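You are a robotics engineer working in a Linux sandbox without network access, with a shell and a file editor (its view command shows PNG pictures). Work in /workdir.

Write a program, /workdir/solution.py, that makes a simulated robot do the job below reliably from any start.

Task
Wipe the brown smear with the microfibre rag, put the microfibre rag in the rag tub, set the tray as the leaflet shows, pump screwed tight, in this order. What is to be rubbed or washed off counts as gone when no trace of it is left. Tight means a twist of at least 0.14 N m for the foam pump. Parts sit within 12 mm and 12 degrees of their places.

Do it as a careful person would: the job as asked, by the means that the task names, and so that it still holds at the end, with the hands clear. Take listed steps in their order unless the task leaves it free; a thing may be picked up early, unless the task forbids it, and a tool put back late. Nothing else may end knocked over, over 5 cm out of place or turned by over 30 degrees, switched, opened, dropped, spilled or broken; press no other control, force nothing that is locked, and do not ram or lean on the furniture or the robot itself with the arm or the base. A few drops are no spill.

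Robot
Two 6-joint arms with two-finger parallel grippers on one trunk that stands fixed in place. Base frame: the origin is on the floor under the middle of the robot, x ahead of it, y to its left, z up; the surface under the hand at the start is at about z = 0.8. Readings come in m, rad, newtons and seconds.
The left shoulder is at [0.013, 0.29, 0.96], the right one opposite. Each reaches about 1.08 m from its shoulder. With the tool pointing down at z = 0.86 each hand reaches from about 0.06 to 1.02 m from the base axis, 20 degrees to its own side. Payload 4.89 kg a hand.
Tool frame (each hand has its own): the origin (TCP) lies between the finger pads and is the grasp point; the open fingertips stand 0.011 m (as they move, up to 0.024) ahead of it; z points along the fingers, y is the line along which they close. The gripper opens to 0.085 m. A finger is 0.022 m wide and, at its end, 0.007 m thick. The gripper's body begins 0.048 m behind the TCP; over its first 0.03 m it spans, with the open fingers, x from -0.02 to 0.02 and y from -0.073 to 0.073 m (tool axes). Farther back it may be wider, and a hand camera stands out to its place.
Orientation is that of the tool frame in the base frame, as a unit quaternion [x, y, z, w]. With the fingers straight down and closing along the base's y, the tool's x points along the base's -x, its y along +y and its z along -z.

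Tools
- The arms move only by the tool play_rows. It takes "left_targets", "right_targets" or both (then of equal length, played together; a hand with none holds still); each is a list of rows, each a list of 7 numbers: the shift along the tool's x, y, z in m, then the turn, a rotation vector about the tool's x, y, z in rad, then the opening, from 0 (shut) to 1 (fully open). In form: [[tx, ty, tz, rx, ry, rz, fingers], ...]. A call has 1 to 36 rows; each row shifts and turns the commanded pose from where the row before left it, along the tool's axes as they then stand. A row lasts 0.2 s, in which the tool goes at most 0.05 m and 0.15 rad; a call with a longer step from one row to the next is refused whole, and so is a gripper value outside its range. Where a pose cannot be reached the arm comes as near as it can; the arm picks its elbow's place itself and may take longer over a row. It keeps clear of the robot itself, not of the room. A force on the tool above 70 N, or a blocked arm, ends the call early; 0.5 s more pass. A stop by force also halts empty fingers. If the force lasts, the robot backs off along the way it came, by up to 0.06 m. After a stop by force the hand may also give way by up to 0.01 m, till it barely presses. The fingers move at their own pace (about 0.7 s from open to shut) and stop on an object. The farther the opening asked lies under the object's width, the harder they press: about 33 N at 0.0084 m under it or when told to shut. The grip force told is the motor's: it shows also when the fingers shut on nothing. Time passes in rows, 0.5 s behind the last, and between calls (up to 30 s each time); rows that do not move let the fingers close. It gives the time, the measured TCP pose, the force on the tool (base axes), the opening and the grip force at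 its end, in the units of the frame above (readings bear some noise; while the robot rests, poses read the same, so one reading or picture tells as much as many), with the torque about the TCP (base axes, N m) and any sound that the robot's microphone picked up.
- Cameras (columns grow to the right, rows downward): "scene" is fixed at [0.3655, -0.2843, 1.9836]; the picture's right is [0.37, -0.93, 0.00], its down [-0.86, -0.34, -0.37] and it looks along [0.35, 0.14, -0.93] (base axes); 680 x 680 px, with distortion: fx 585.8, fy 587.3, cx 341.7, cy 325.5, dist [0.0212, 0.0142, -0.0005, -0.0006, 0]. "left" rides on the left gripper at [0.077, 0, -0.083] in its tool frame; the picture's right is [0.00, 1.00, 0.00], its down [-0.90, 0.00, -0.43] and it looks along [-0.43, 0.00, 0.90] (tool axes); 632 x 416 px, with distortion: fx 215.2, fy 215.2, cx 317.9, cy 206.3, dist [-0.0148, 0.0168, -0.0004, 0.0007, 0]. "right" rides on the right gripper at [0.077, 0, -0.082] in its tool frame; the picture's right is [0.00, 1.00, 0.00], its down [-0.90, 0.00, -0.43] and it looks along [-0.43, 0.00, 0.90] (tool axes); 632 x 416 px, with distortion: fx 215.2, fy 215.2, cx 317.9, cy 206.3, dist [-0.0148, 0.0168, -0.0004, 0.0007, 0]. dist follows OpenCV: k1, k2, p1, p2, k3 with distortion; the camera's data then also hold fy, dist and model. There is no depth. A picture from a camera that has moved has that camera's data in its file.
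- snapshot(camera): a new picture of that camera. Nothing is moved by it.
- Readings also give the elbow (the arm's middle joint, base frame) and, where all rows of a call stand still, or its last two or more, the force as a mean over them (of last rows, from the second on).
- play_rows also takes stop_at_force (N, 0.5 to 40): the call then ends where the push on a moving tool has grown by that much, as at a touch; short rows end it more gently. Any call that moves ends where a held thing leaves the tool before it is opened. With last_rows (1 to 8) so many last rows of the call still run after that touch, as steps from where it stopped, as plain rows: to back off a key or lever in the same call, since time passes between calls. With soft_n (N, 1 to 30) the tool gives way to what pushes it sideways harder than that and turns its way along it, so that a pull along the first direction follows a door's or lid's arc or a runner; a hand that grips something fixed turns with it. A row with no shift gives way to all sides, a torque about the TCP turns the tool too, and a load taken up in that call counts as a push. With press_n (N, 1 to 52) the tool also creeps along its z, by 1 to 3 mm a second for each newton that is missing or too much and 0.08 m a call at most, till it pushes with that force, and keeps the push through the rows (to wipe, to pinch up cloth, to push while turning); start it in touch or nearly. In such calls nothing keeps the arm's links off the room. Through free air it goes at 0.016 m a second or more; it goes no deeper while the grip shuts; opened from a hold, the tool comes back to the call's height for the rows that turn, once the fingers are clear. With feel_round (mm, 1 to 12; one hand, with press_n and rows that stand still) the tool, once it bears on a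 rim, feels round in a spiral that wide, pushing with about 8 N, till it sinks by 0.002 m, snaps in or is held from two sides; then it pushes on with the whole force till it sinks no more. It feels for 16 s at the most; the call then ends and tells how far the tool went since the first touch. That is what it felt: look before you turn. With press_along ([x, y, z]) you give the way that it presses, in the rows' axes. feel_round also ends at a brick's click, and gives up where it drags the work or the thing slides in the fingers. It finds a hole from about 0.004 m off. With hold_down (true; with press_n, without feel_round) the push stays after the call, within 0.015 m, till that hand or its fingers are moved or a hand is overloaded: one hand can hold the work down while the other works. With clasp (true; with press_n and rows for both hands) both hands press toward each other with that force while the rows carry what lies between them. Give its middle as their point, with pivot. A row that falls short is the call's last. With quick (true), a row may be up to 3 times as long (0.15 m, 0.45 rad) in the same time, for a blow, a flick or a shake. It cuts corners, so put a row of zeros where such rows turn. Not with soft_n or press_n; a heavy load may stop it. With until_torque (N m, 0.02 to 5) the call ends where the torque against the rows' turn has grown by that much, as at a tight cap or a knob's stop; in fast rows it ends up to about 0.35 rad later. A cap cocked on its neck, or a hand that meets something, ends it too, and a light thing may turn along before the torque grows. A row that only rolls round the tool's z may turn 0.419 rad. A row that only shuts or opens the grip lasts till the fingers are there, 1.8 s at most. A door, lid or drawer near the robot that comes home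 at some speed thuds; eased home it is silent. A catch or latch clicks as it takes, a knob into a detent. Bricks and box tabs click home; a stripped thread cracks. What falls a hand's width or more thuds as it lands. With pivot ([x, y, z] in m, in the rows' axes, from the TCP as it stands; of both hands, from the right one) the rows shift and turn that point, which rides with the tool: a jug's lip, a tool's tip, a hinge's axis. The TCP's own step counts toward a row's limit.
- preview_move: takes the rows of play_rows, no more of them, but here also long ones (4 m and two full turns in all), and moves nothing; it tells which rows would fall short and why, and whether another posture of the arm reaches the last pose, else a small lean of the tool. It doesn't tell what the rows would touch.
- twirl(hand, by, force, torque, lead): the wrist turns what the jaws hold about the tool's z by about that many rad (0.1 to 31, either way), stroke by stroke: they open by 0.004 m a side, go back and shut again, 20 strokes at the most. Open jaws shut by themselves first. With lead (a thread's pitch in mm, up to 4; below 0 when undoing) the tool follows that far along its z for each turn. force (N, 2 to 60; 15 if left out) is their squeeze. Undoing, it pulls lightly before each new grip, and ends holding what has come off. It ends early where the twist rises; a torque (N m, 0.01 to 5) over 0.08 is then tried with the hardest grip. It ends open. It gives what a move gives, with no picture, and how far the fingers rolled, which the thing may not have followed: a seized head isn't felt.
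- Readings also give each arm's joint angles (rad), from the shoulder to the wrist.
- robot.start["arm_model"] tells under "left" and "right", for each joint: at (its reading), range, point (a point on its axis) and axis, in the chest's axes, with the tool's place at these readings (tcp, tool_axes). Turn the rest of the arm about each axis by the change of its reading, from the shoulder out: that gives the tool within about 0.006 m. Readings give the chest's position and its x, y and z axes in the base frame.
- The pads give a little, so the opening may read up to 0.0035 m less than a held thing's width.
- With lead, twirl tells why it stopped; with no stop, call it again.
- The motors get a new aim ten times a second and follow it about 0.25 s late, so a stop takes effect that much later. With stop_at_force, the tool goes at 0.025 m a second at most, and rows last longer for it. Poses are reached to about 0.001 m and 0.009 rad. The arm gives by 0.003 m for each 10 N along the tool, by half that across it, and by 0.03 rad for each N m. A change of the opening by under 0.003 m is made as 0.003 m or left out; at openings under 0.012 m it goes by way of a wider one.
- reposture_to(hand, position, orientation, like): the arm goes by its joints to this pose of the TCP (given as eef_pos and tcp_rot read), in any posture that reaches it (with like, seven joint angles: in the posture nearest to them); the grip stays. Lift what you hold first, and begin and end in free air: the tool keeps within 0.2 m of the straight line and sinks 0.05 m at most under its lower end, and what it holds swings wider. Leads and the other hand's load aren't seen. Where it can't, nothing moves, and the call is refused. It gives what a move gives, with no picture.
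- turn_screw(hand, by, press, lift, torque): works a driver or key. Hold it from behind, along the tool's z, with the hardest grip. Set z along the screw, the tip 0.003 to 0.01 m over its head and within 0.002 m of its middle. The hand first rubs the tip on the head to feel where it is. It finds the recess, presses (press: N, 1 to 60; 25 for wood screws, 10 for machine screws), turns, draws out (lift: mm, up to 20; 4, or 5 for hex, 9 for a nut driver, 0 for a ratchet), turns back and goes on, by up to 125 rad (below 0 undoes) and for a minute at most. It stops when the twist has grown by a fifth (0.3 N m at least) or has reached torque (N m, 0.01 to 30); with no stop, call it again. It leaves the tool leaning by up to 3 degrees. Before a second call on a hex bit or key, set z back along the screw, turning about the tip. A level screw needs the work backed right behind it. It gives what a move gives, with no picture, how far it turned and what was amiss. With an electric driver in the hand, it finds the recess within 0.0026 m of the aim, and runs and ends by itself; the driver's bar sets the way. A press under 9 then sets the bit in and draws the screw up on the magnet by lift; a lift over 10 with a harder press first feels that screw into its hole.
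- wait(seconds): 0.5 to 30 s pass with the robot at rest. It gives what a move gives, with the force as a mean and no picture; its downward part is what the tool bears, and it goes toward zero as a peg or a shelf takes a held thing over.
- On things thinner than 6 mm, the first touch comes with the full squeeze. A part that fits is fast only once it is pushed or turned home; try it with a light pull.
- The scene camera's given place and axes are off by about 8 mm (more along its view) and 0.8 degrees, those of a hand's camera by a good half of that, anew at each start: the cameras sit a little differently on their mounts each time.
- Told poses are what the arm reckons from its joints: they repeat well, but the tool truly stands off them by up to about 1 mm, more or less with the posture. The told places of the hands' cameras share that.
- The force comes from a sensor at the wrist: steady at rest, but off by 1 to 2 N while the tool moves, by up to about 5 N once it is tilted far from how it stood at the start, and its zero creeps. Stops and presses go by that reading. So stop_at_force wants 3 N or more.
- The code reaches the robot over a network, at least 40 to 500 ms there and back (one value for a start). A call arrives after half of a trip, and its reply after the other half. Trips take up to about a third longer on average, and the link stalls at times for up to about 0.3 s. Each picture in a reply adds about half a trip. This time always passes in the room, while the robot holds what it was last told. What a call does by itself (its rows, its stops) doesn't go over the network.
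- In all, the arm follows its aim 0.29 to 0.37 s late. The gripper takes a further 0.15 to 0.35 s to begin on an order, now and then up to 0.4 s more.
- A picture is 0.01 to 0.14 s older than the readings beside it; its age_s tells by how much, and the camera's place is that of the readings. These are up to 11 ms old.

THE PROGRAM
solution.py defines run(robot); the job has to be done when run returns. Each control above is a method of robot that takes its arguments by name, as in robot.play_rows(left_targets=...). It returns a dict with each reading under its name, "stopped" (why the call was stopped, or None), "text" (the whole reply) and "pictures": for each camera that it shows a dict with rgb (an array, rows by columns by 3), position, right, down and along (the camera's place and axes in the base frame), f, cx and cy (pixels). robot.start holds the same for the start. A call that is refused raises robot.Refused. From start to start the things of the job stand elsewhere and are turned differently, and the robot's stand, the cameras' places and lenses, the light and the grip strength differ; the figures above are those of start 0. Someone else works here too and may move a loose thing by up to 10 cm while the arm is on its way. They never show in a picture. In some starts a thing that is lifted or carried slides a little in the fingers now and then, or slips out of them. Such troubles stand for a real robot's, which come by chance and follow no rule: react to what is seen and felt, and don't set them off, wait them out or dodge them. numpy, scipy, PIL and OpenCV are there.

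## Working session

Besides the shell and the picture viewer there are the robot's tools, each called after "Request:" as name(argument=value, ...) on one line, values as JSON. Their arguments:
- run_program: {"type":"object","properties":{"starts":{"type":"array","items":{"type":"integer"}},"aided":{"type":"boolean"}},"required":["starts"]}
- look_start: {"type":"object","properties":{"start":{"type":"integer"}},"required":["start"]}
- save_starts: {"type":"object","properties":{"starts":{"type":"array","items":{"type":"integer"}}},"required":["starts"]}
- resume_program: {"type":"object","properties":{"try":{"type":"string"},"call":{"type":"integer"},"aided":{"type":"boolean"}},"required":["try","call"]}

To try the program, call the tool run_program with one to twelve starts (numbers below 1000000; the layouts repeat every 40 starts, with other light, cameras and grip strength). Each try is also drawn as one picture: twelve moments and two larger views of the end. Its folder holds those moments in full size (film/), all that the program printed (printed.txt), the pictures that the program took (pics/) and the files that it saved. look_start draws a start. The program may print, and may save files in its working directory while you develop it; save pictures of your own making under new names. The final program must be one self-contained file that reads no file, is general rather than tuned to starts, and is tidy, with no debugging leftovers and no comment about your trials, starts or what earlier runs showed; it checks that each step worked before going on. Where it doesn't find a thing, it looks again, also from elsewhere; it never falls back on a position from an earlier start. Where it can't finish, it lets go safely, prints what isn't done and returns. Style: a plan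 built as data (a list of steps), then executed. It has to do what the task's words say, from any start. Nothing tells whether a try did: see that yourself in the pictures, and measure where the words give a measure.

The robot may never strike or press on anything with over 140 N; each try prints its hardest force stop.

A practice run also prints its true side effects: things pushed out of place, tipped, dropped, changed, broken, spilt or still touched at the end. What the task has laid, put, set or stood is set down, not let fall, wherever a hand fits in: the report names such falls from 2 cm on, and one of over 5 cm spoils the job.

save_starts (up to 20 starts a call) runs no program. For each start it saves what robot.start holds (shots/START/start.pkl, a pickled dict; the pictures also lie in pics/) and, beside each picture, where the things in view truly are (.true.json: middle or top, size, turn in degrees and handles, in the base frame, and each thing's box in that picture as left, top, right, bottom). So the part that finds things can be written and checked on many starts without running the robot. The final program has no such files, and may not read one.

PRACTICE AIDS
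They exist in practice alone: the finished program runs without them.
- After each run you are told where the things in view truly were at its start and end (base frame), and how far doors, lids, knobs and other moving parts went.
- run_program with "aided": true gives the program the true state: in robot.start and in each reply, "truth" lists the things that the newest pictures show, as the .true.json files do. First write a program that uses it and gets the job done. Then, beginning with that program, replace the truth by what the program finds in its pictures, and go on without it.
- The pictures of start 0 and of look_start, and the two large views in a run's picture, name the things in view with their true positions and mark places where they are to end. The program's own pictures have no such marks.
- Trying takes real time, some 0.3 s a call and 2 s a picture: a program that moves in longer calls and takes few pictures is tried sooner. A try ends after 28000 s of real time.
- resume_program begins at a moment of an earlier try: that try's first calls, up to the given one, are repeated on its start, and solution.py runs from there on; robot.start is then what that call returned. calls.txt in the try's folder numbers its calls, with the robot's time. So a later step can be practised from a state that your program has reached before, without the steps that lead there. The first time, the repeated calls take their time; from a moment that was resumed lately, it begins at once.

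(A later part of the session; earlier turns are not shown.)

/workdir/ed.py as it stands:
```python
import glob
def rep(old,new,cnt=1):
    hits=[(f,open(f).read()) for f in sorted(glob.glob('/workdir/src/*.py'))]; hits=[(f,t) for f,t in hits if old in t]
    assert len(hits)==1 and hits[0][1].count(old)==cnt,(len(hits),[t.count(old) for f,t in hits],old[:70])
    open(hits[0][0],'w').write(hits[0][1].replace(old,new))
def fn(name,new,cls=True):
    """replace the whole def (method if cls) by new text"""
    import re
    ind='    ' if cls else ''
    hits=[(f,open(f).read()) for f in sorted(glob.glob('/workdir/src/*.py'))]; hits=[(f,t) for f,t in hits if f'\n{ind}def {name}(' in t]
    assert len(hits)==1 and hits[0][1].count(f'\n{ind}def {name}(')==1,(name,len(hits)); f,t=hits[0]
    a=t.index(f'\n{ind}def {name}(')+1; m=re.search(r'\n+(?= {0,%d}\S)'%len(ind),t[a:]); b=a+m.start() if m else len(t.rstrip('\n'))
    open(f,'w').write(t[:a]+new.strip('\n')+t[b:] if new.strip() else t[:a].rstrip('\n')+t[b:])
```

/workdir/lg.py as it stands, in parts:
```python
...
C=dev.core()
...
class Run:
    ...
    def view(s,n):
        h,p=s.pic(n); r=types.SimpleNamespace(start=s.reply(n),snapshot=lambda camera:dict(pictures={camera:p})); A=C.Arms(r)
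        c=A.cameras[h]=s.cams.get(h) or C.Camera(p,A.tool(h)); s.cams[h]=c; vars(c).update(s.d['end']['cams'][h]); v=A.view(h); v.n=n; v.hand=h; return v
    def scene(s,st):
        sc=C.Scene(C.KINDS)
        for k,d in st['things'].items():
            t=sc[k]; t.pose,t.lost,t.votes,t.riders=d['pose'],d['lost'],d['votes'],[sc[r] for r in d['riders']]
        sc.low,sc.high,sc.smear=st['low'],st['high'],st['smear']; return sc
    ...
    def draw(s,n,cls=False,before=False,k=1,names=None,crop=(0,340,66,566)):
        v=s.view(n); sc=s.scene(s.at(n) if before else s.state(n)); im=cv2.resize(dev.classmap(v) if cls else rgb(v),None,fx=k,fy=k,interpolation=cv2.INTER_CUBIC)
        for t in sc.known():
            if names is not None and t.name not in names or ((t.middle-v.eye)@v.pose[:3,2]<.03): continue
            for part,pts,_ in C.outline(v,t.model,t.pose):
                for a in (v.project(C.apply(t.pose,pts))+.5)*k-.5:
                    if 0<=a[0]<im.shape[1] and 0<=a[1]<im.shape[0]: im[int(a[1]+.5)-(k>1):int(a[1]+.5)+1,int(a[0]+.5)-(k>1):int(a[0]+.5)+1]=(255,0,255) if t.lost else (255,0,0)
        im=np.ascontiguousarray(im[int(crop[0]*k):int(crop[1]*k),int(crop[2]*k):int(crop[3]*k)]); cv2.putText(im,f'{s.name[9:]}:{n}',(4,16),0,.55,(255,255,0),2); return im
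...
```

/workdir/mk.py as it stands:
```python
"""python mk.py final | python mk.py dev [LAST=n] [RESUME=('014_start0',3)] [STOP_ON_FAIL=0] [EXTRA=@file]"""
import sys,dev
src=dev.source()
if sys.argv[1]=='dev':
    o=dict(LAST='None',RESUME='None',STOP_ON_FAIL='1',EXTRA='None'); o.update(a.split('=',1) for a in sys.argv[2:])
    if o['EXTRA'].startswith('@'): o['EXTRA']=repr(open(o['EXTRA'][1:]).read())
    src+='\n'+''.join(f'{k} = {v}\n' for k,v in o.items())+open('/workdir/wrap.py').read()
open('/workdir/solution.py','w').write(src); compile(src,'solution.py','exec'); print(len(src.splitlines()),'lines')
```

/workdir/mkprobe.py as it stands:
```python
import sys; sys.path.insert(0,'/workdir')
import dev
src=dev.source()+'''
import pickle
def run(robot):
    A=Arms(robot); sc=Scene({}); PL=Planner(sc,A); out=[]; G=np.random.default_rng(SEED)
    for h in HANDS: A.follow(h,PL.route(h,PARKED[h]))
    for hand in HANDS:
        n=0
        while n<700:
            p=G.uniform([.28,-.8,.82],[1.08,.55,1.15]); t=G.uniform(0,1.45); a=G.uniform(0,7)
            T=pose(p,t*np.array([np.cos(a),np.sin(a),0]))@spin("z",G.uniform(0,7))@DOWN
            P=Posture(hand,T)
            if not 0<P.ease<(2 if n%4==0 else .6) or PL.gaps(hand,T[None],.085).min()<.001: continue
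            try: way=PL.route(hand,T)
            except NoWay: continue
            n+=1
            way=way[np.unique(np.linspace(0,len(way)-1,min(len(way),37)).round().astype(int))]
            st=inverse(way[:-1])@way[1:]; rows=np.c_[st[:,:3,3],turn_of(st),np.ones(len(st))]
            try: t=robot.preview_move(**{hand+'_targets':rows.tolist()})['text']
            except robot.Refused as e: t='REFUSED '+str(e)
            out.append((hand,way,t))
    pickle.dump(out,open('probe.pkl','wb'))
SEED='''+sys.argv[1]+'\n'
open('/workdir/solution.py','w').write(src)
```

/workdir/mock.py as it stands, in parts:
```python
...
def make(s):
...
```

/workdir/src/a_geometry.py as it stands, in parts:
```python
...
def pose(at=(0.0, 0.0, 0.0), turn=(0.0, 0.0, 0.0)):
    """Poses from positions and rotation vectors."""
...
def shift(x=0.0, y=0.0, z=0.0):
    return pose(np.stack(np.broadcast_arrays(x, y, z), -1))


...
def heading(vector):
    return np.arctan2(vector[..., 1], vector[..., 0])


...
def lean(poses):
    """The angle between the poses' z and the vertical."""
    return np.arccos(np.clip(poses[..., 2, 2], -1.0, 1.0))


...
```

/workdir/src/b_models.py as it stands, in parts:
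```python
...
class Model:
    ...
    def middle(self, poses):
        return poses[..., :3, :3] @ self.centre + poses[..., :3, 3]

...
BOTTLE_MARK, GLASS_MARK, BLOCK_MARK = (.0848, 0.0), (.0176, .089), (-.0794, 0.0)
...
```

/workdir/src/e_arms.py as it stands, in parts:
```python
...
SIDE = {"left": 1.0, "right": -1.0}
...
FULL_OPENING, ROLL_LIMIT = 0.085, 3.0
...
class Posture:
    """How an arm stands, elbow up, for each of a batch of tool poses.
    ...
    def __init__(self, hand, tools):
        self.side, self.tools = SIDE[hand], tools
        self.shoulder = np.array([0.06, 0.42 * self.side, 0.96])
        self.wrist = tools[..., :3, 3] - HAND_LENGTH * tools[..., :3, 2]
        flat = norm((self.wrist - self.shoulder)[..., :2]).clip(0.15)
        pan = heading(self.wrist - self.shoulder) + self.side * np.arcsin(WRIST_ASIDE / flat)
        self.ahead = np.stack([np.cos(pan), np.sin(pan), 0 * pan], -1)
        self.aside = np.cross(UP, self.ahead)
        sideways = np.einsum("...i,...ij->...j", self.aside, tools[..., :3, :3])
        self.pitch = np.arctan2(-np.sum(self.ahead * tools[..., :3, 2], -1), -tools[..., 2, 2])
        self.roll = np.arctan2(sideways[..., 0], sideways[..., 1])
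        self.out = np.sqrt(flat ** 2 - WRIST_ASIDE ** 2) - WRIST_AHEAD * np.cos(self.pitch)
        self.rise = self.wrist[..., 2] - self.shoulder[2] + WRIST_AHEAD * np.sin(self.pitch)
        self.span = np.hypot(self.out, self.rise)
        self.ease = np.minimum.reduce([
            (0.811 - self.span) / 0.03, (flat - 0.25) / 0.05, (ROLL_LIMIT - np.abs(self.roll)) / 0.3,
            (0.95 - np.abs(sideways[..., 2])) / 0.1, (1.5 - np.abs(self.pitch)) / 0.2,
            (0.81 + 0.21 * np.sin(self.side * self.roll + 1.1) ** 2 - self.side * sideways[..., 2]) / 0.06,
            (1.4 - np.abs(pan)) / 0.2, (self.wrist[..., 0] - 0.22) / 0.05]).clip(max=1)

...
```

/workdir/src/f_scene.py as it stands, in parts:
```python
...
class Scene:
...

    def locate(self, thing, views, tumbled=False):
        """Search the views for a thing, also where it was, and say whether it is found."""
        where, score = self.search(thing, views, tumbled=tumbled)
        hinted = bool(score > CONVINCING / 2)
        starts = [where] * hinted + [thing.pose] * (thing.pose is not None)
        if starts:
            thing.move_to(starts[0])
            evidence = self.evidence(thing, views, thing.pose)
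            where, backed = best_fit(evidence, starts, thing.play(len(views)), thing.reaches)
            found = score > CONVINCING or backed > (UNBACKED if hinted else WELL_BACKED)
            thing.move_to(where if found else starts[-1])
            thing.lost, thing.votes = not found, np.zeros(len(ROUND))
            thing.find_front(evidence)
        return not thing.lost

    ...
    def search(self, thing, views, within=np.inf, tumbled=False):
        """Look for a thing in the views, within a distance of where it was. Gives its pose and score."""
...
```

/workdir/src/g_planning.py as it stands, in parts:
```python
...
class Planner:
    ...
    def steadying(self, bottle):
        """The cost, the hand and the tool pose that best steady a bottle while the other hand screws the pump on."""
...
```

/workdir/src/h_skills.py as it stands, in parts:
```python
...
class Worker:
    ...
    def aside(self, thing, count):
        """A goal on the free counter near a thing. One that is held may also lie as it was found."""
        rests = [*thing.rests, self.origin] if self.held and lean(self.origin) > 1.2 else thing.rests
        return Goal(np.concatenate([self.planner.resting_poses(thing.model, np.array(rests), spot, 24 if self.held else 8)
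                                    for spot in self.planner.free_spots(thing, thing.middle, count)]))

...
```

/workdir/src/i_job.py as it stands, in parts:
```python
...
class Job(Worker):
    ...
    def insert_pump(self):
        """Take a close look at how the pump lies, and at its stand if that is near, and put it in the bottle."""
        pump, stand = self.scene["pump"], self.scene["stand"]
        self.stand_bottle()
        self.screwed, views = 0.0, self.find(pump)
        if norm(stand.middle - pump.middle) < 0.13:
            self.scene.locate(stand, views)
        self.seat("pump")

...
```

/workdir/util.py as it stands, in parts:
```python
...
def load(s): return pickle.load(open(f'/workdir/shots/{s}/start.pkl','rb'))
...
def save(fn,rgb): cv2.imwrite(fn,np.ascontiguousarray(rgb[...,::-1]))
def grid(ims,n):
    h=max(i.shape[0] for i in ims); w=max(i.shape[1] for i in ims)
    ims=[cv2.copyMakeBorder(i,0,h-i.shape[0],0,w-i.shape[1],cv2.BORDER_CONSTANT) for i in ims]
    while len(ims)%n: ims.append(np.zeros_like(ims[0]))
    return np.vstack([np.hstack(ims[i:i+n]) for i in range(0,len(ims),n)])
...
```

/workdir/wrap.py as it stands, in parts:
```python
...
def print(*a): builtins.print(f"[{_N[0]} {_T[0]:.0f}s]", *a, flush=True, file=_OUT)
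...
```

Request:
run_program(starts=[0], aided=true)

```text
start 0: the program ran to its end; ended at 217 s after 1402 calls; force stops 0; side effects: none; picture: runs/033_start0/film.png
truly, at the start (base frame, m): microfibre rag middle [0.696, -0.151, 0.807], its own corners [[0.589, -0.116, 0.805], [0.586, -0.128, 0.808], [0.782, -0.091, 0.807], [0.786, -0.089, 0.805]], 53% lying open; brown smear middle [0.678, 0.135, 0.8], turned -90.0 degrees; tub top [0.733, 0.368, 0.804], turned -75.0 degrees; guest tray middle [0.7, -0.151, 0.812], turned -89.0 degrees; foam wash bottle middle [0.959, -0.454, 0.862], turned -127.0 degrees; miniature block middle [0.699, -0.393, 0.812], turned -114.0 degrees; body lotion miniature middle [1.042, -0.546, 0.841], turned -170.0 degrees; mouth rinse miniature middle [0.891, -0.455, 0.841], turned 96.0 degrees; face gel miniature middle [0.521, -0.405, 0.841], turned 45.0 degrees; tooth glass middle [0.884, 0.131, 0.843], turned -58.0 degrees; glass cover middle [0.793, 0.135, 0.808], turned -66.0 degrees; tooth glass middle [0.99, 0.126, 0.843], turned 9.0 degrees; glass cover middle [0.687, 0.145, 0.808], turned -147.0 degrees; china dish middle [0.696, -0.541, 0.808], turned 92.0 degrees; guest soap middle [0.724, -0.677, 0.811], turned 68.0 degrees; foam pump middle [0.802, -0.525, 0.811], turned -30.0 degrees
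truly, at the end (base frame, m): microfibre rag middle [0.696, -0.151, 0.807], its own corners [[0.589, -0.116, 0.805], [0.586, -0.128, 0.808], [0.782, -0.091, 0.807], [0.786, -0.089, 0.805]], 53% lying open; brown smear middle [0.678, 0.135, 0.8], turned -90.0 degrees; tub top [0.733, 0.368, 0.804], turned -75.0 degrees; guest tray middle [0.7, -0.151, 0.812], turned -89.0 degrees; foam wash bottle middle [0.959, -0.454, 0.862], turned -127.0 degrees; miniature block middle [0.699, -0.393, 0.812], turned -114.0 degrees; body lotion miniature middle [1.042, -0.546, 0.841], turned -170.0 degrees; mouth rinse miniature middle [0.891, -0.455, 0.841], turned 96.0 degrees; face gel miniature middle [0.521, -0.405, 0.841], turned 45.0 degrees; tooth glass middle [0.884, 0.131, 0.843], turned -58.0 degrees; glass cover middle [0.793, 0.135, 0.808], turned -66.0 degrees; tooth glass middle [0.99, 0.126, 0.843], turned 9.0 degrees; glass cover middle [0.687, 0.145, 0.808], turned -147.0 degrees; china dish middle [0.696, -0.541, 0.808], turned 92.0 degrees; guest soap middle [0.724, -0.677, 0.811], turned 68.0 degrees; foam pump middle [0.802, -0.525, 0.811], turned -30.0 degrees
```

```bash
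cd /workdir && python mk.py dev STOP_ON_FAIL=0; cat > t46.py <<'E'
from lg import *
import re,collections
np.set_printoptions(precision=2,suppress=True,linewidth=170)
out=pickle.load(open(sys.argv[1]+'/probe.pkl','rb'))
cnt=collections.Counter(); L=[]
for hand,way,t in out:
    if t.startswith('every'): cnt['ok']+=1; continue
    m=re.search(r'row ([\d, ]+) \(row (\d+): ([^;]*); short by ([\d.]+) m and ([\d.]+)',t)
    if not m: cnt[t[:60]]+=1; continue
    k=int(m[2]); cnt[m[3]]+=1; P=C.Posture(hand,way[k]); s=C.SIDE[hand]; sw=P.aside@way[k][:3,:3]
    ks=[int(a) for a in m[1].split(',')]
    L.append((m[3][-14:],f"{hand[0]} row {k}-{ks[-1]}/{len(way)-1} short {m[4]} {m[5]} ease {P.ease:.2f} endease {C.Posture(hand,way[-1]).ease:.2f} wrist {P.wrist*[1,s,1]} tcp {way[k][:3,3]*[1,s,1]} span {P.span:.3f} pitch {P.pitch:.2f} side {s*sw[2]:.2f} roll {s*P.roll:.2f}"))
print(cnt)
for l in sorted(L)[:70]: print(*l)
E
OMP_NUM_THREADS=1 python t46.py runs/033_start0
```

```text
2303 lines
Counter({'ok': 1385, "the arm would meet the robot's body": 11, 'the arm would meet the other arm': 4})
 the other arm l row 17-18/18 short 0.01 0.017 ease 0.82 endease 0.57 wrist [ 0.26 -0.36  1.08] tcp [ 0.33 -0.47  0.87] span 0.714 pitch -0.54 side 0.08 roll -2.54
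 the other arm l row 19-19/20 short 0.045 0.017 ease 1.00 endease 1.00 wrist [ 0.28 -0.39  1.04] tcp [ 0.32 -0.55  0.87] span 0.755 pitch -0.76 side -0.15 roll -0.16
 the other arm r row 24-30/34 short 0.02 0.087 ease 0.87 endease 0.16 wrist [ 0.35 -0.17  1.06] tcp [ 0.49 -0.05  0.91] span 0.559 pitch 0.10 side 0.77 roll 1.81
 the other arm r row 28-32/33 short 0.007 0.035 ease 0.58 endease 0.20 wrist [ 0.4  -0.19  1.08] tcp [ 0.52 -0.23  0.88] span 0.599 pitch -0.50 side 0.29 roll 2.83
e robot's body l row 12-12/12 short 0.01 0.07 ease 0.06 endease 0.06 wrist [ 0.7  -0.03  1.14] tcp [0.56 0.16 1.11] span 0.809 pitch 1.42 side 0.46 roll -1.42
e robot's body l row 12-12/12 short 0.022 0.052 ease 0.00 endease 0.00 wrist [ 0.48 -0.25  1.26] tcp [ 0.67 -0.14  1.14] span 0.734 pitch -0.40 side 0.86 roll -0.57
e robot's body l row 13-13/13 short 0.008 0.017 ease 0.11 endease 0.11 wrist [0.79 0.25 1.11] tcp [0.83 0.45 0.98] span 0.651 pitch -0.25 side 0.84 roll -0.66
e robot's body l row 15-15/15 short 0.008 0.0 ease 0.47 endease 0.47 wrist [0.33 0.37 0.99] tcp [0.37 0.18 0.85] span 0.149 pitch 0.20 side -0.80 roll 1.85
e robot's body l row 16-16/16 short 0.008 0.0 ease 0.09 endease 0.09 wrist [0.31 0.48 1.06] tcp [0.43 0.38 0.87] span 0.147 pitch -0.08 side -0.64 roll -1.05
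e robot's body l row 19-19/19 short 0.007 0.105 ease 0.23 endease 0.23 wrist [0.24 0.61 1.1 ] tcp [0.32 0.39 1.02] span 0.297 pitch 1.14 side -0.50 roll -0.60
e robot's body l row 27-27/28 short 0.029 0.0 ease 0.02 endease 0.09 wrist [0.84 0.26 1.14] tcp [0.67 0.42 1.09] span 0.810 pitch 1.32 side 0.65 roll 2.32
e robot's body l row 8-8/8 short 0.014 0.0 ease 0.36 endease 0.36 wrist [0.25 0.23 1.04] tcp [0.35 0.22 0.83] span 0.147 pitch -0.44 side 0.08 roll -0.59
e robot's body l row 9-9/9 short 0.005 0.0 ease 0.30 endease 0.30 wrist [0.31 0.32 1.04] tcp [0.35 0.12 0.91] span 0.146 pitch -0.13 side -0.84 roll 0.34
e robot's body r row 11-12/12 short 0.018 0.0 ease 0.00 endease 0.00 wrist [0.26 0.57 1.07] tcp [0.37 0.69 0.89] span 0.143 pitch -0.71 side -0.22 roll 1.58
e robot's body r row 25-25/25 short 0.016 0.0 ease 0.07 endease 0.07 wrist [0.3  0.33 1.07] tcp [0.38 0.16 0.92] span 0.141 pitch -0.38 side -0.75 roll 2.37
```

```bash
cd /workdir && python - <<'E'
from ed import *
rep("""            (0.811 - self.span) / 0.03, (flat - 0.25) / 0.05, (ROLL_LIMIT - np.abs(self.roll)) / 0.3,
            (0.95 - np.abs(sideways[..., 2])) / 0.1, (1.5 - np.abs(self.pitch)) / 0.2,
            (0.81 + 0.21 * np.sin(self.side * self.roll + 1.1) ** 2 - self.side * sideways[..., 2]) / 0.06,
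""","""            (0.811 - self.span) / 0.03, (self.span - 0.165) / 0.03, (flat - 0.25) / 0.05,
            (ROLL_LIMIT - np.abs(self.roll)) / 0.3, (1.4 - np.abs(self.pitch + 0.1)) / 0.2,
            (0.95 - np.abs(sideways[..., 2])) / 0.1,
            (0.8 + 0.22 * np.sin(self.side * self.roll + 1.0) ** 2 - self.side * sideways[..., 2]) / 0.06,
""")
rep("""    def locate(self, thing, views, tumbled=False):
        \"\"\"Search the views for a thing, also where it was, and say whether it is found.\"\"\"
        where, score = self.search(thing, views, tumbled=tumbled)""","""    def locate(self, thing, views, within=np.inf, tumbled=False):
        \"\"\"Search the views for a thing, also where it was, and say whether it is found.\"\"\"
        where, score = self.search(thing, views, within, tumbled)""")
rep("self.scene.locate(stand, views)","self.scene.locate(stand, views, within=0.11)")
E
grep -n "def best_fit" -A22 src/d_fitting.py; cat t33.py; cat > t47.py <<'E'
from lg import *
R=Run('031_start1204')
e=[e for e in R.ev if e['what']=='locate' and e['thing']=='stand'][1]
views=[R.view(n) for n in (102,104,106)]
for within in (np.inf,.11):
  for k in range(5):
    sc=R.scene(e['state']); t=sc['stand']
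    w,s=sc.search(t,views,within)
    out=sc.locate(t,views,within); print(within,np.round(w[:2,3],3),round(s,2),out,np.round(t.pose[:2,3],3),np.degrees(C.heading(t.pose[:3,0])).round())
save('v/a.png',grid([R.draw(n,names=['stand','pump'],crop=(0,416,0,632)) for n in (102,104,106)],3))
E
OMP_NUM_THREADS=1 python t47.py
```

```text
243:def best_fit(evidence, starts, motions, reaches, favour=0.0):
244-    """The best backed of the fits from several poses, and its backing. The first pose may be favoured."""
245-    fits = []
246-    for start in starts:
247-        where = fitted(evidence, start, motions, reaches)
248-        fits.append((where, backing(evidence, where)))
249-        if fits[-1][1] + favour > 0.85:
250-            break
251-    return max(fits, key=lambda fit: fit[1] + favour * (fit is fits[0]))
252-
253-
254-def marks_aligned(views, tray):
255-    """The tray's pose turned to where its printed marks show best."""
256-    turned = tray @ spin("z", np.radians(np.arange(-30, 31, 3)) - heading(tray[:3, 0]))
257-    return max(turned, key=lambda where: sum(
258-        edge_gaps(view, MODELS["tray"], where, 2, ~view.unseen)[3].sum() for view in views))
259-
260-
261-def calibrate(views, tray):
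262-    """Correct the cameras' mounts by their views of the tray and of their own open finger pads."""
263-    cameras = list(dict.fromkeys(view.camera for view in views))
264-    slack = np.concatenate([[.02, .02, 1e-4, 1e-4, 1e-4, .2]] + [np.repeat([.006, .008], 3)] * len(cameras)
265-                           + [np.repeat([5e-4, 1.2e-3], 3)] * len(views))
import sys
from lg import *
def job_at(R,n):
    st=R.state(n-1) if not [e for e in R.ev if e['n']==n and e['what']=='view'] else R.at(n)
    j=C.Job(types.SimpleNamespace(start=R.reply(n),Refused=Exception)); j.scene=j.planner.scene=R.scene(st); j.arms.opening=dict(st['opening'])
    for k,v in st['job'].items(): setattr(j,k,j.scene[v] if k=='held' and v else v)
    return j
def why(s,hand,end,load=C.NO_LOAD,but=()):
    start=s.arms.tool(hand); width=max(s.arms.opening[hand],min(s.arms.width(hand),.085)); radii=np.r_[C.BALL_RADII,load[:,3]]
    ways=s.ways(hand,start,end,200); P=C.Posture(hand,ways); balls=P.balls(width)
    gaps=np.concatenate([s.scene.gaps(np.concatenate([balls,C.apply(ways,load[:,:3])],-2),radii,but),C.apart(balls,s.arms.balls(C.other(hand)))[...,None]/2-.012],-1)
    least=np.minimum(gaps[:,:1],gaps[:,-1:]).clip(max=.012)-.003
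    names=['counter','back','left']+[t.name for t in s.scene.known(but)]+['arm']
    print(hand,'from',start[:3,3].round(2),start[:3,2].round(2),'roll %.1f'%P.roll[0,0],'to',end[:3,3].round(2),end[:3,2].round(2),'roll %.1f'%P.roll[0,-1],'ease',P.ease[0,[0,-1]].round(2))
    print(' blocked:',{n:round(float(b),2) for n,b in zip(names,(gaps<=least).any(1).mean(0)) if b>0},'ease',(P.ease<=P.ease[0,0].clip(max=0)-.1).any(1).mean(),'roll',(np.abs(np.diff(P.roll))>=1.5).any(1).mean())
    print(' ease',P.ease[0].round(1)); print(' span',P.span[0].round(2)); print(' roll',P.roll[0].round(1))
inf [ 0.773 -0.336] 0.27 True [0.736 0.063] -128.0
inf [0.733 0.063] 0.26 True [ 0.773 -0.336] -0.0
inf [0.746 0.055] 0.29 True [0.746 0.055] -128.0
inf [0.734 0.064] 0.23 True [0.761 0.044] 142.0
inf [0.765 0.039] 0.27 True [0.746 0.055] -127.0
0.11 [ 0.773 -0.336] 0.27 True [ 0.773 -0.337] -1.0
0.11 [ 0.773 -0.337] 0.25 True [ 0.773 -0.337] -1.0
0.11 [ 0.771 -0.338] 0.31 True [ 0.773 -0.336] -1.0
0.11 [ 0.773 -0.337] 0.23 True [ 0.773 -0.336] -1.0
0.11 [ 0.773 -0.337] 0.26 True [ 0.773 -0.336] -1.0
```

View /workdir/v/a.png

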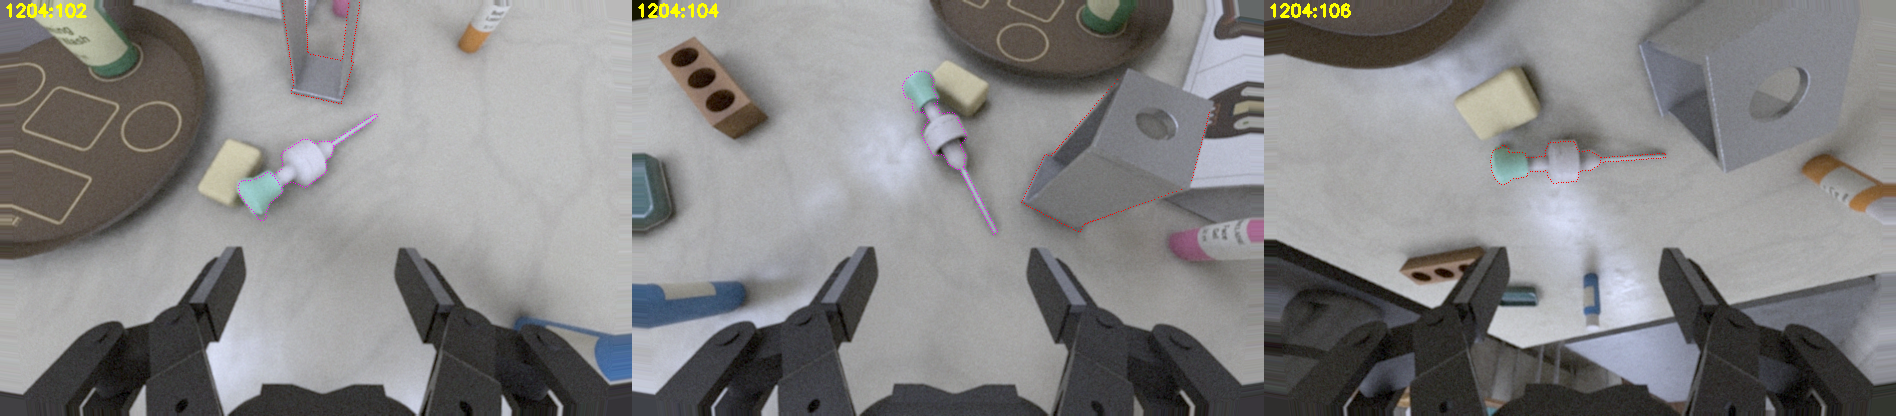

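```bash
cd /workdir && nproc && python mkprobe.py 2 && sed -n 1,200p mock.py | tail -40
```

```text
2
    if t.kind=='pump' and (tr.cost>2.5 or abs(d).max()>.01): NOTE.append(f'pump w{tr.width} c{tr.cost:.1f} t{tl:.0f} out{d.round(2)}')
C.Worker.take=take2
drag=C.Worker.drag
def drag2(s,t,w): NOTE.append(f'drag {t.name} {w[:2].round(2)}'); return drag(s,t,w)
C.Worker.drag=drag2
sf=C.Arms.set_fingers
def sf2(a,h,w,rows=1,**o):
    if w==0: a.robot.obj[h]=.007
    return sf(a,h,w,rows,**o)
C.Arms.set_fingers=sf2
C.print=lambda *a:NOTE.append(' '.join(map(str,a))) if not a[0].startswith(('done','the pump is tight')) else None
def make(s):
    r=Robot(); r.closed={}; j=C.Job(r); sc=j.scene; tt=dev.true_things(C,s); T=truth.things(s); sm=np.array(T['brown smear'][0]['centre'][:2])
    for t in sc.things.values():
        m=[i for i,(k,W) in enumerate(tt) if k==t.kind]
        if m: t.move_to(tt.pop(m[0])[1])
    for t in sc.things.values():
        if t.pose is not None and t.kind!='pump': t.pose=t.model.grounded(t.pose,.8)
    sc['leaflet'].move_to(FIX[s]['leaflet'] if s in FIX else C.shift(*(sm+[.265,-.29]),.8)); sc['stand'].move_to(FIX[s]['stand'] if s in FIX else C.shift(*(sm+[.192,-.522]),.8))
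    sc.low,sc.high=sm+[-.34,-.985],sm+[.503,.413]
    if s in BEL:
        for k in ('pump','stand','leaflet'): sc[k].move_to(BEL[s]['poses'][k])
    G=C.GRID.reshape(-1,2); full=G[np.max((G-sm)@(E:=C.ConvexHull(C.SMEAR_OUTLINE).equations)[:,:2].T+E[:,2],1)<0]
    def patch(views,paints,level,but,near=None):
        if 'smear' in paints: return full[sc.gaps(C.raised(full,.802)[:,None],0.)[:,3:].min(-1)>0]
        W=sc['tub'].pose if getattr(j,'stowed',0) else sc['tray'].pose
        return G[(np.abs(C.apply(C.inverse(W),C.raised(G,.8))[:,:2])<[.09,.05]).all(1)]
    sc.patch_of=patch; sc.smear=full; sc.locate_smear=lambda v:1; j.rag=patch(0,['rag'],0,0)
    ot=j.hold_over
    def ot2(t): j.stowed=1; NOTE.append(j.hand[0]+'>'+t.name); return ot(t)
    j.hold_over=ot2
    return j
if __name__=='__main__':
  for s in eval(sys.argv[1]):
    NOTE.clear(); j=make(s); c0=time.process_time(); C.TRIES=1
    try:
        for st in C.PLAN[1:]:
            if not C.carry_out(j,st): break
    except Exception: NOTE.append(traceback.format_exc()[-600:])
    print(s,f'{j.arms.robot.t:.0f}s cpu {time.process_time()-c0:.0f} ease {j.arms.robot.minease:.1f}','; '.join(NOTE),flush=True)
```

Request:
run_program(starts=[0], aided=true)

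```text
start 0: the program ran to its end; ended at 220 s after 1402 calls; force stops 0; side effects: none; picture: runs/034_start0/film.png
truly, at the start (base frame, m): microfibre rag middle [0.696, -0.151, 0.807], its own corners [[0.589, -0.116, 0.805], [0.586, -0.128, 0.808], [0.782, -0.091, 0.807], [0.786, -0.089, 0.805]], 53% lying open; brown smear middle [0.678, 0.135, 0.8], turned -90.0 degrees; tub top [0.733, 0.368, 0.804], turned -75.0 degrees; guest tray middle [0.7, -0.151, 0.812], turned -89.0 degrees; foam wash bottle middle [0.959, -0.454, 0.862], turned -127.0 degrees; miniature block middle [0.699, -0.393, 0.812], turned -114.0 degrees; body lotion miniature middle [1.042, -0.546, 0.841], turned -170.0 degrees; mouth rinse miniature middle [0.891, -0.455, 0.841], turned 96.0 degrees; face gel miniature middle [0.521, -0.405, 0.841], turned 45.0 degrees; tooth glass middle [0.884, 0.131, 0.843], turned -58.0 degrees; glass cover middle [0.793, 0.135, 0.808], turned -66.0 degrees; tooth glass middle [0.99, 0.126, 0.843], turned 9.0 degrees; glass cover middle [0.687, 0.145, 0.808], turned -147.0 degrees; china dish middle [0.696, -0.541, 0.808], turned 92.0 degrees; guest soap middle [0.724, -0.677, 0.811], turned 68.0 degrees; foam pump middle [0.802, -0.525, 0.811], turned -30.0 degrees
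truly, at the end (base frame, m): microfibre rag middle [0.696, -0.151, 0.807], its own corners [[0.589, -0.116, 0.805], [0.586, -0.128, 0.808], [0.782, -0.091, 0.807], [0.786, -0.089, 0.805]], 53% lying open; brown smear middle [0.678, 0.135, 0.8], turned -90.0 degrees; tub top [0.733, 0.368, 0.804], turned -75.0 degrees; guest tray middle [0.7, -0.151, 0.812], turned -89.0 degrees; foam wash bottle middle [0.959, -0.454, 0.862], turned -127.0 degrees; miniature block middle [0.699, -0.393, 0.812], turned -114.0 degrees; body lotion miniature middle [1.042, -0.546, 0.841], turned -170.0 degrees; mouth rinse miniature middle [0.891, -0.455, 0.841], turned 96.0 degrees; face gel miniature middle [0.521, -0.405, 0.841], turned 45.0 degrees; tooth glass middle [0.884, 0.131, 0.843], turned -58.0 degrees; glass cover middle [0.793, 0.135, 0.808], turned -66.0 degrees; tooth glass middle [0.99, 0.126, 0.843], turned 9.0 degrees; glass cover middle [0.687, 0.145, 0.808], turned -147.0 degrees; china dish middle [0.696, -0.541, 0.808], turned 92.0 degrees; guest soap middle [0.724, -0.677, 0.811], turned 68.0 degrees; foam pump middle [0.802, -0.525, 0.811], turned -30.0 degrees
```

```bash
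cd /workdir && python mk.py dev STOP_ON_FAIL=0; export OMP_NUM_THREADS=1; python t46.py runs/034_start0; cat > t48.py <<'E'
from lg import *
import mock,importlib
C=mock.C
for s in range(40):
    j=mock.make(s); sc=j.scene; tray=sc['tray']; o=[]
    for x in (C.BOTTLE_MARK[0],-.094):
        B=tray.pose@C.shift(x,0,C.TRAY_FLOOR); c,h,t=j.planner.steadying(B); P=C.Posture(h,t); Q=C.Posture(h,t@C.shift(z=-.085))
        o.append(f"{c:.1f} {h[0]} tilt{np.degrees(C.lean(t@C.DOWN)):.0f} e{min(P.ease,Q.ease):.1f}")
    print(s,tray.middle[:2].round(2),' | '.join(o))
E
python t48.py
```

```text
2304 lines
Counter({'ok': 1395, 'the arm would meet the other arm': 5})
 the other arm l row 15-15/15 short 0.004 0.0 ease 0.10 endease 0.10 wrist [ 0.23 -0.26  1.04] tcp [ 0.42 -0.33  0.91] span 0.621 pitch -0.83 side 0.60 roll 0.79
 the other arm l row 15-16/16 short 0.02 0.035 ease 0.49 endease 0.37 wrist [ 0.24 -0.17  1.06] tcp [ 0.33 -0.36  0.94] span 0.554 pitch -1.04 side -0.08 roll -1.30
 the other arm l row 19-19/19 short 0.009 0.0 ease 0.45 endease 0.45 wrist [ 0.25 -0.33  1.07] tcp [ 0.44 -0.48  1.03] span 0.748 pitch -1.41 side 0.44 roll 0.71
 the other arm l row 25-29/29 short 0.015 0.035 ease 0.81 endease 0.06 wrist [ 0.26 -0.33  1.07] tcp [ 0.41 -0.44  0.91] span 0.696 pitch -0.79 side 0.38 roll 1.83
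 the other arm r row 17-17/18 short 0.039 0.0 ease 0.76 endease 0.76 wrist [ 0.33 -0.26  0.95] tcp [ 0.37 -0.03  0.87] span 0.684 pitch 1.15 side 0.62 roll -0.57
0 [ 0.7  -0.15] 3.4 l tilt70 e1.0 | 2.5 l tilt70 e1.0
1 [ 0.67 -0.1 ] 4.4 l tilt60 e1.0 | 2.5 l tilt70 e1.0
2 [ 0.61 -0.14] 2.9 l tilt60 e1.0 | 2.5 l tilt70 e1.0
3 [0.64 0.09] 2.9 r tilt70 e0.5 | 2.5 r tilt70 e1.0
4 [ 0.64 -0.09] 2.9 r tilt70 e1.0 | 2.5 l tilt70 e1.0
5 [ 0.56 -0.11] 2.7 l tilt70 e0.6 | 2.6 l tilt70 e1.0
6 [ 0.81 -0.02] inf l tilt110 e-2.5 | 2.5 l tilt70 e1.0
7 [0.58 0.01] 3.4 l tilt70 e1.0 | 2.6 l tilt70 e1.0
8 [ 0.7  -0.14] 3.4 l tilt70 e1.0 | 2.5 l tilt70 e1.0
9 [ 0.6 -0.1] 2.9 l tilt60 e1.0 | 2.5 l tilt70 e1.0
10 [ 0.72 -0.01] 4.9 l tilt60 e1.0 | 2.5 l tilt70 e1.0
11 [ 0.67 -0.1 ] 4.4 l tilt60 e1.0 | 2.5 l tilt70 e1.0
12 [ 0.64 -0.04] 2.7 l tilt70 e0.8 | 2.5 l tilt70 e1.0
13 [ 0.63 -0.11] 3.4 l tilt70 e1.0 | 2.5 l tilt70 e1.0
14 [ 0.66 -0.1 ] 4.4 l tilt60 e1.0 | 2.5 l tilt70 e1.0
15 [ 0.59 -0.12] 3.5 l tilt70 e1.0 | 2.5 l tilt70 e1.0
16 [ 0.7  -0.03] 2.9 l tilt60 e1.0 | 2.5 r tilt70 e1.0
17 [ 0.62 -0.15] 3.0 l tilt60 e0.9 | 2.5 l tilt70 e1.0
18 [ 0.71 -0.05] 4.1 l tilt70 e1.0 | 2.5 l tilt70 e1.0
19 [ 0.71 -0.1 ] 4.4 l tilt60 e1.0 | 2.5 l tilt70 e1.0
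20 [ 0.7  -0.16] 4.5 l tilt60 e1.0 | 2.5 l tilt70 e1.0
21 [ 0.66 -0.11] 3.0 l tilt60 e0.9 | 2.5 l tilt70 e1.0
22 [ 0.7  -0.03] 2.9 l tilt60 e1.0 | 2.5 l tilt70 e1.0
23 [ 0.74 -0.15] 3.4 l tilt70 e1.0 | 2.5 r tilt70 e1.0
24 [ 0.63 -0.18] 3.2 l tilt60 e0.6 | 2.5 l tilt70 e1.0
25 [ 0.76 -0.12] 4.6 l tilt60 e1.0 | 2.5 l tilt70 e1.0
26 [ 0.76 -0.03] inf l tilt110 e-2.3 | 2.5 l tilt70 e1.0
27 [ 0.54 -0.21] 3.4 l tilt70 e1.0 | 2.6 l tilt70 e1.0
28 [ 0.76 -0.21] 4.5 l tilt60 e1.0 | 2.5 l tilt70 e1.0
29 [ 0.72 -0.07] 4.4 l tilt60 e1.0 | 2.5 l tilt70 e1.0
30 [ 0.72 -0.08] 4.4 l tilt60 e1.0 | 2.5 r tilt70 e1.0
31 [ 0.67 -0.04] 4.4 l tilt60 e1.0 | 2.5 l tilt70 e0.9
32 [ 0.78 -0.04] inf l tilt110 e-2.4 | 2.5 l tilt70 e1.0
33 [ 0.73 -0.22] 3.4 l tilt70 e1.0 | 2.5 l tilt70 e1.0
34 [ 0.78 -0.12] 5.3 l tilt60 e1.0 | 2.5 l tilt70 e1.0
35 [ 0.69 -0.15] 4.4 l tilt60 e1.0 | 2.5 l tilt70 e1.0
36 [ 0.71 -0.  ] 4.3 l tilt60 e0.4 | 2.5 r tilt70 e1.0
37 [ 0.71 -0.17] 4.8 l tilt60 e1.0 | 2.5 l tilt70 e1.0
38 [ 0.69 -0.15] 4.4 l tilt60 e1.0 | 2.5 l tilt70 e1.0
39 [ 0.72 -0.1 ] 4.4 l tilt60 e1.0 | 2.5 l tilt70 e1.0
```

```bash
cd /workdir && export OMP_NUM_THREADS=1; (nohup python mock.py 'range(0,40,2)' > m0.txt 2>&1 &) ; (nohup python mock.py 'range(1,40,2)' > m1.txt 2>&1 &); tail -5 solution.py | cut -c1-80
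```

```text
        print('NOT DONE', bad, 'real', round(time.time() - t0), 'cpu', round(tim
    except Exception:
        print(traceback.format_exc()); builtins.print('CRASH', traceback.format_
    try: dump()
    except Exception as e: builtins.print('dump failed', e)
```

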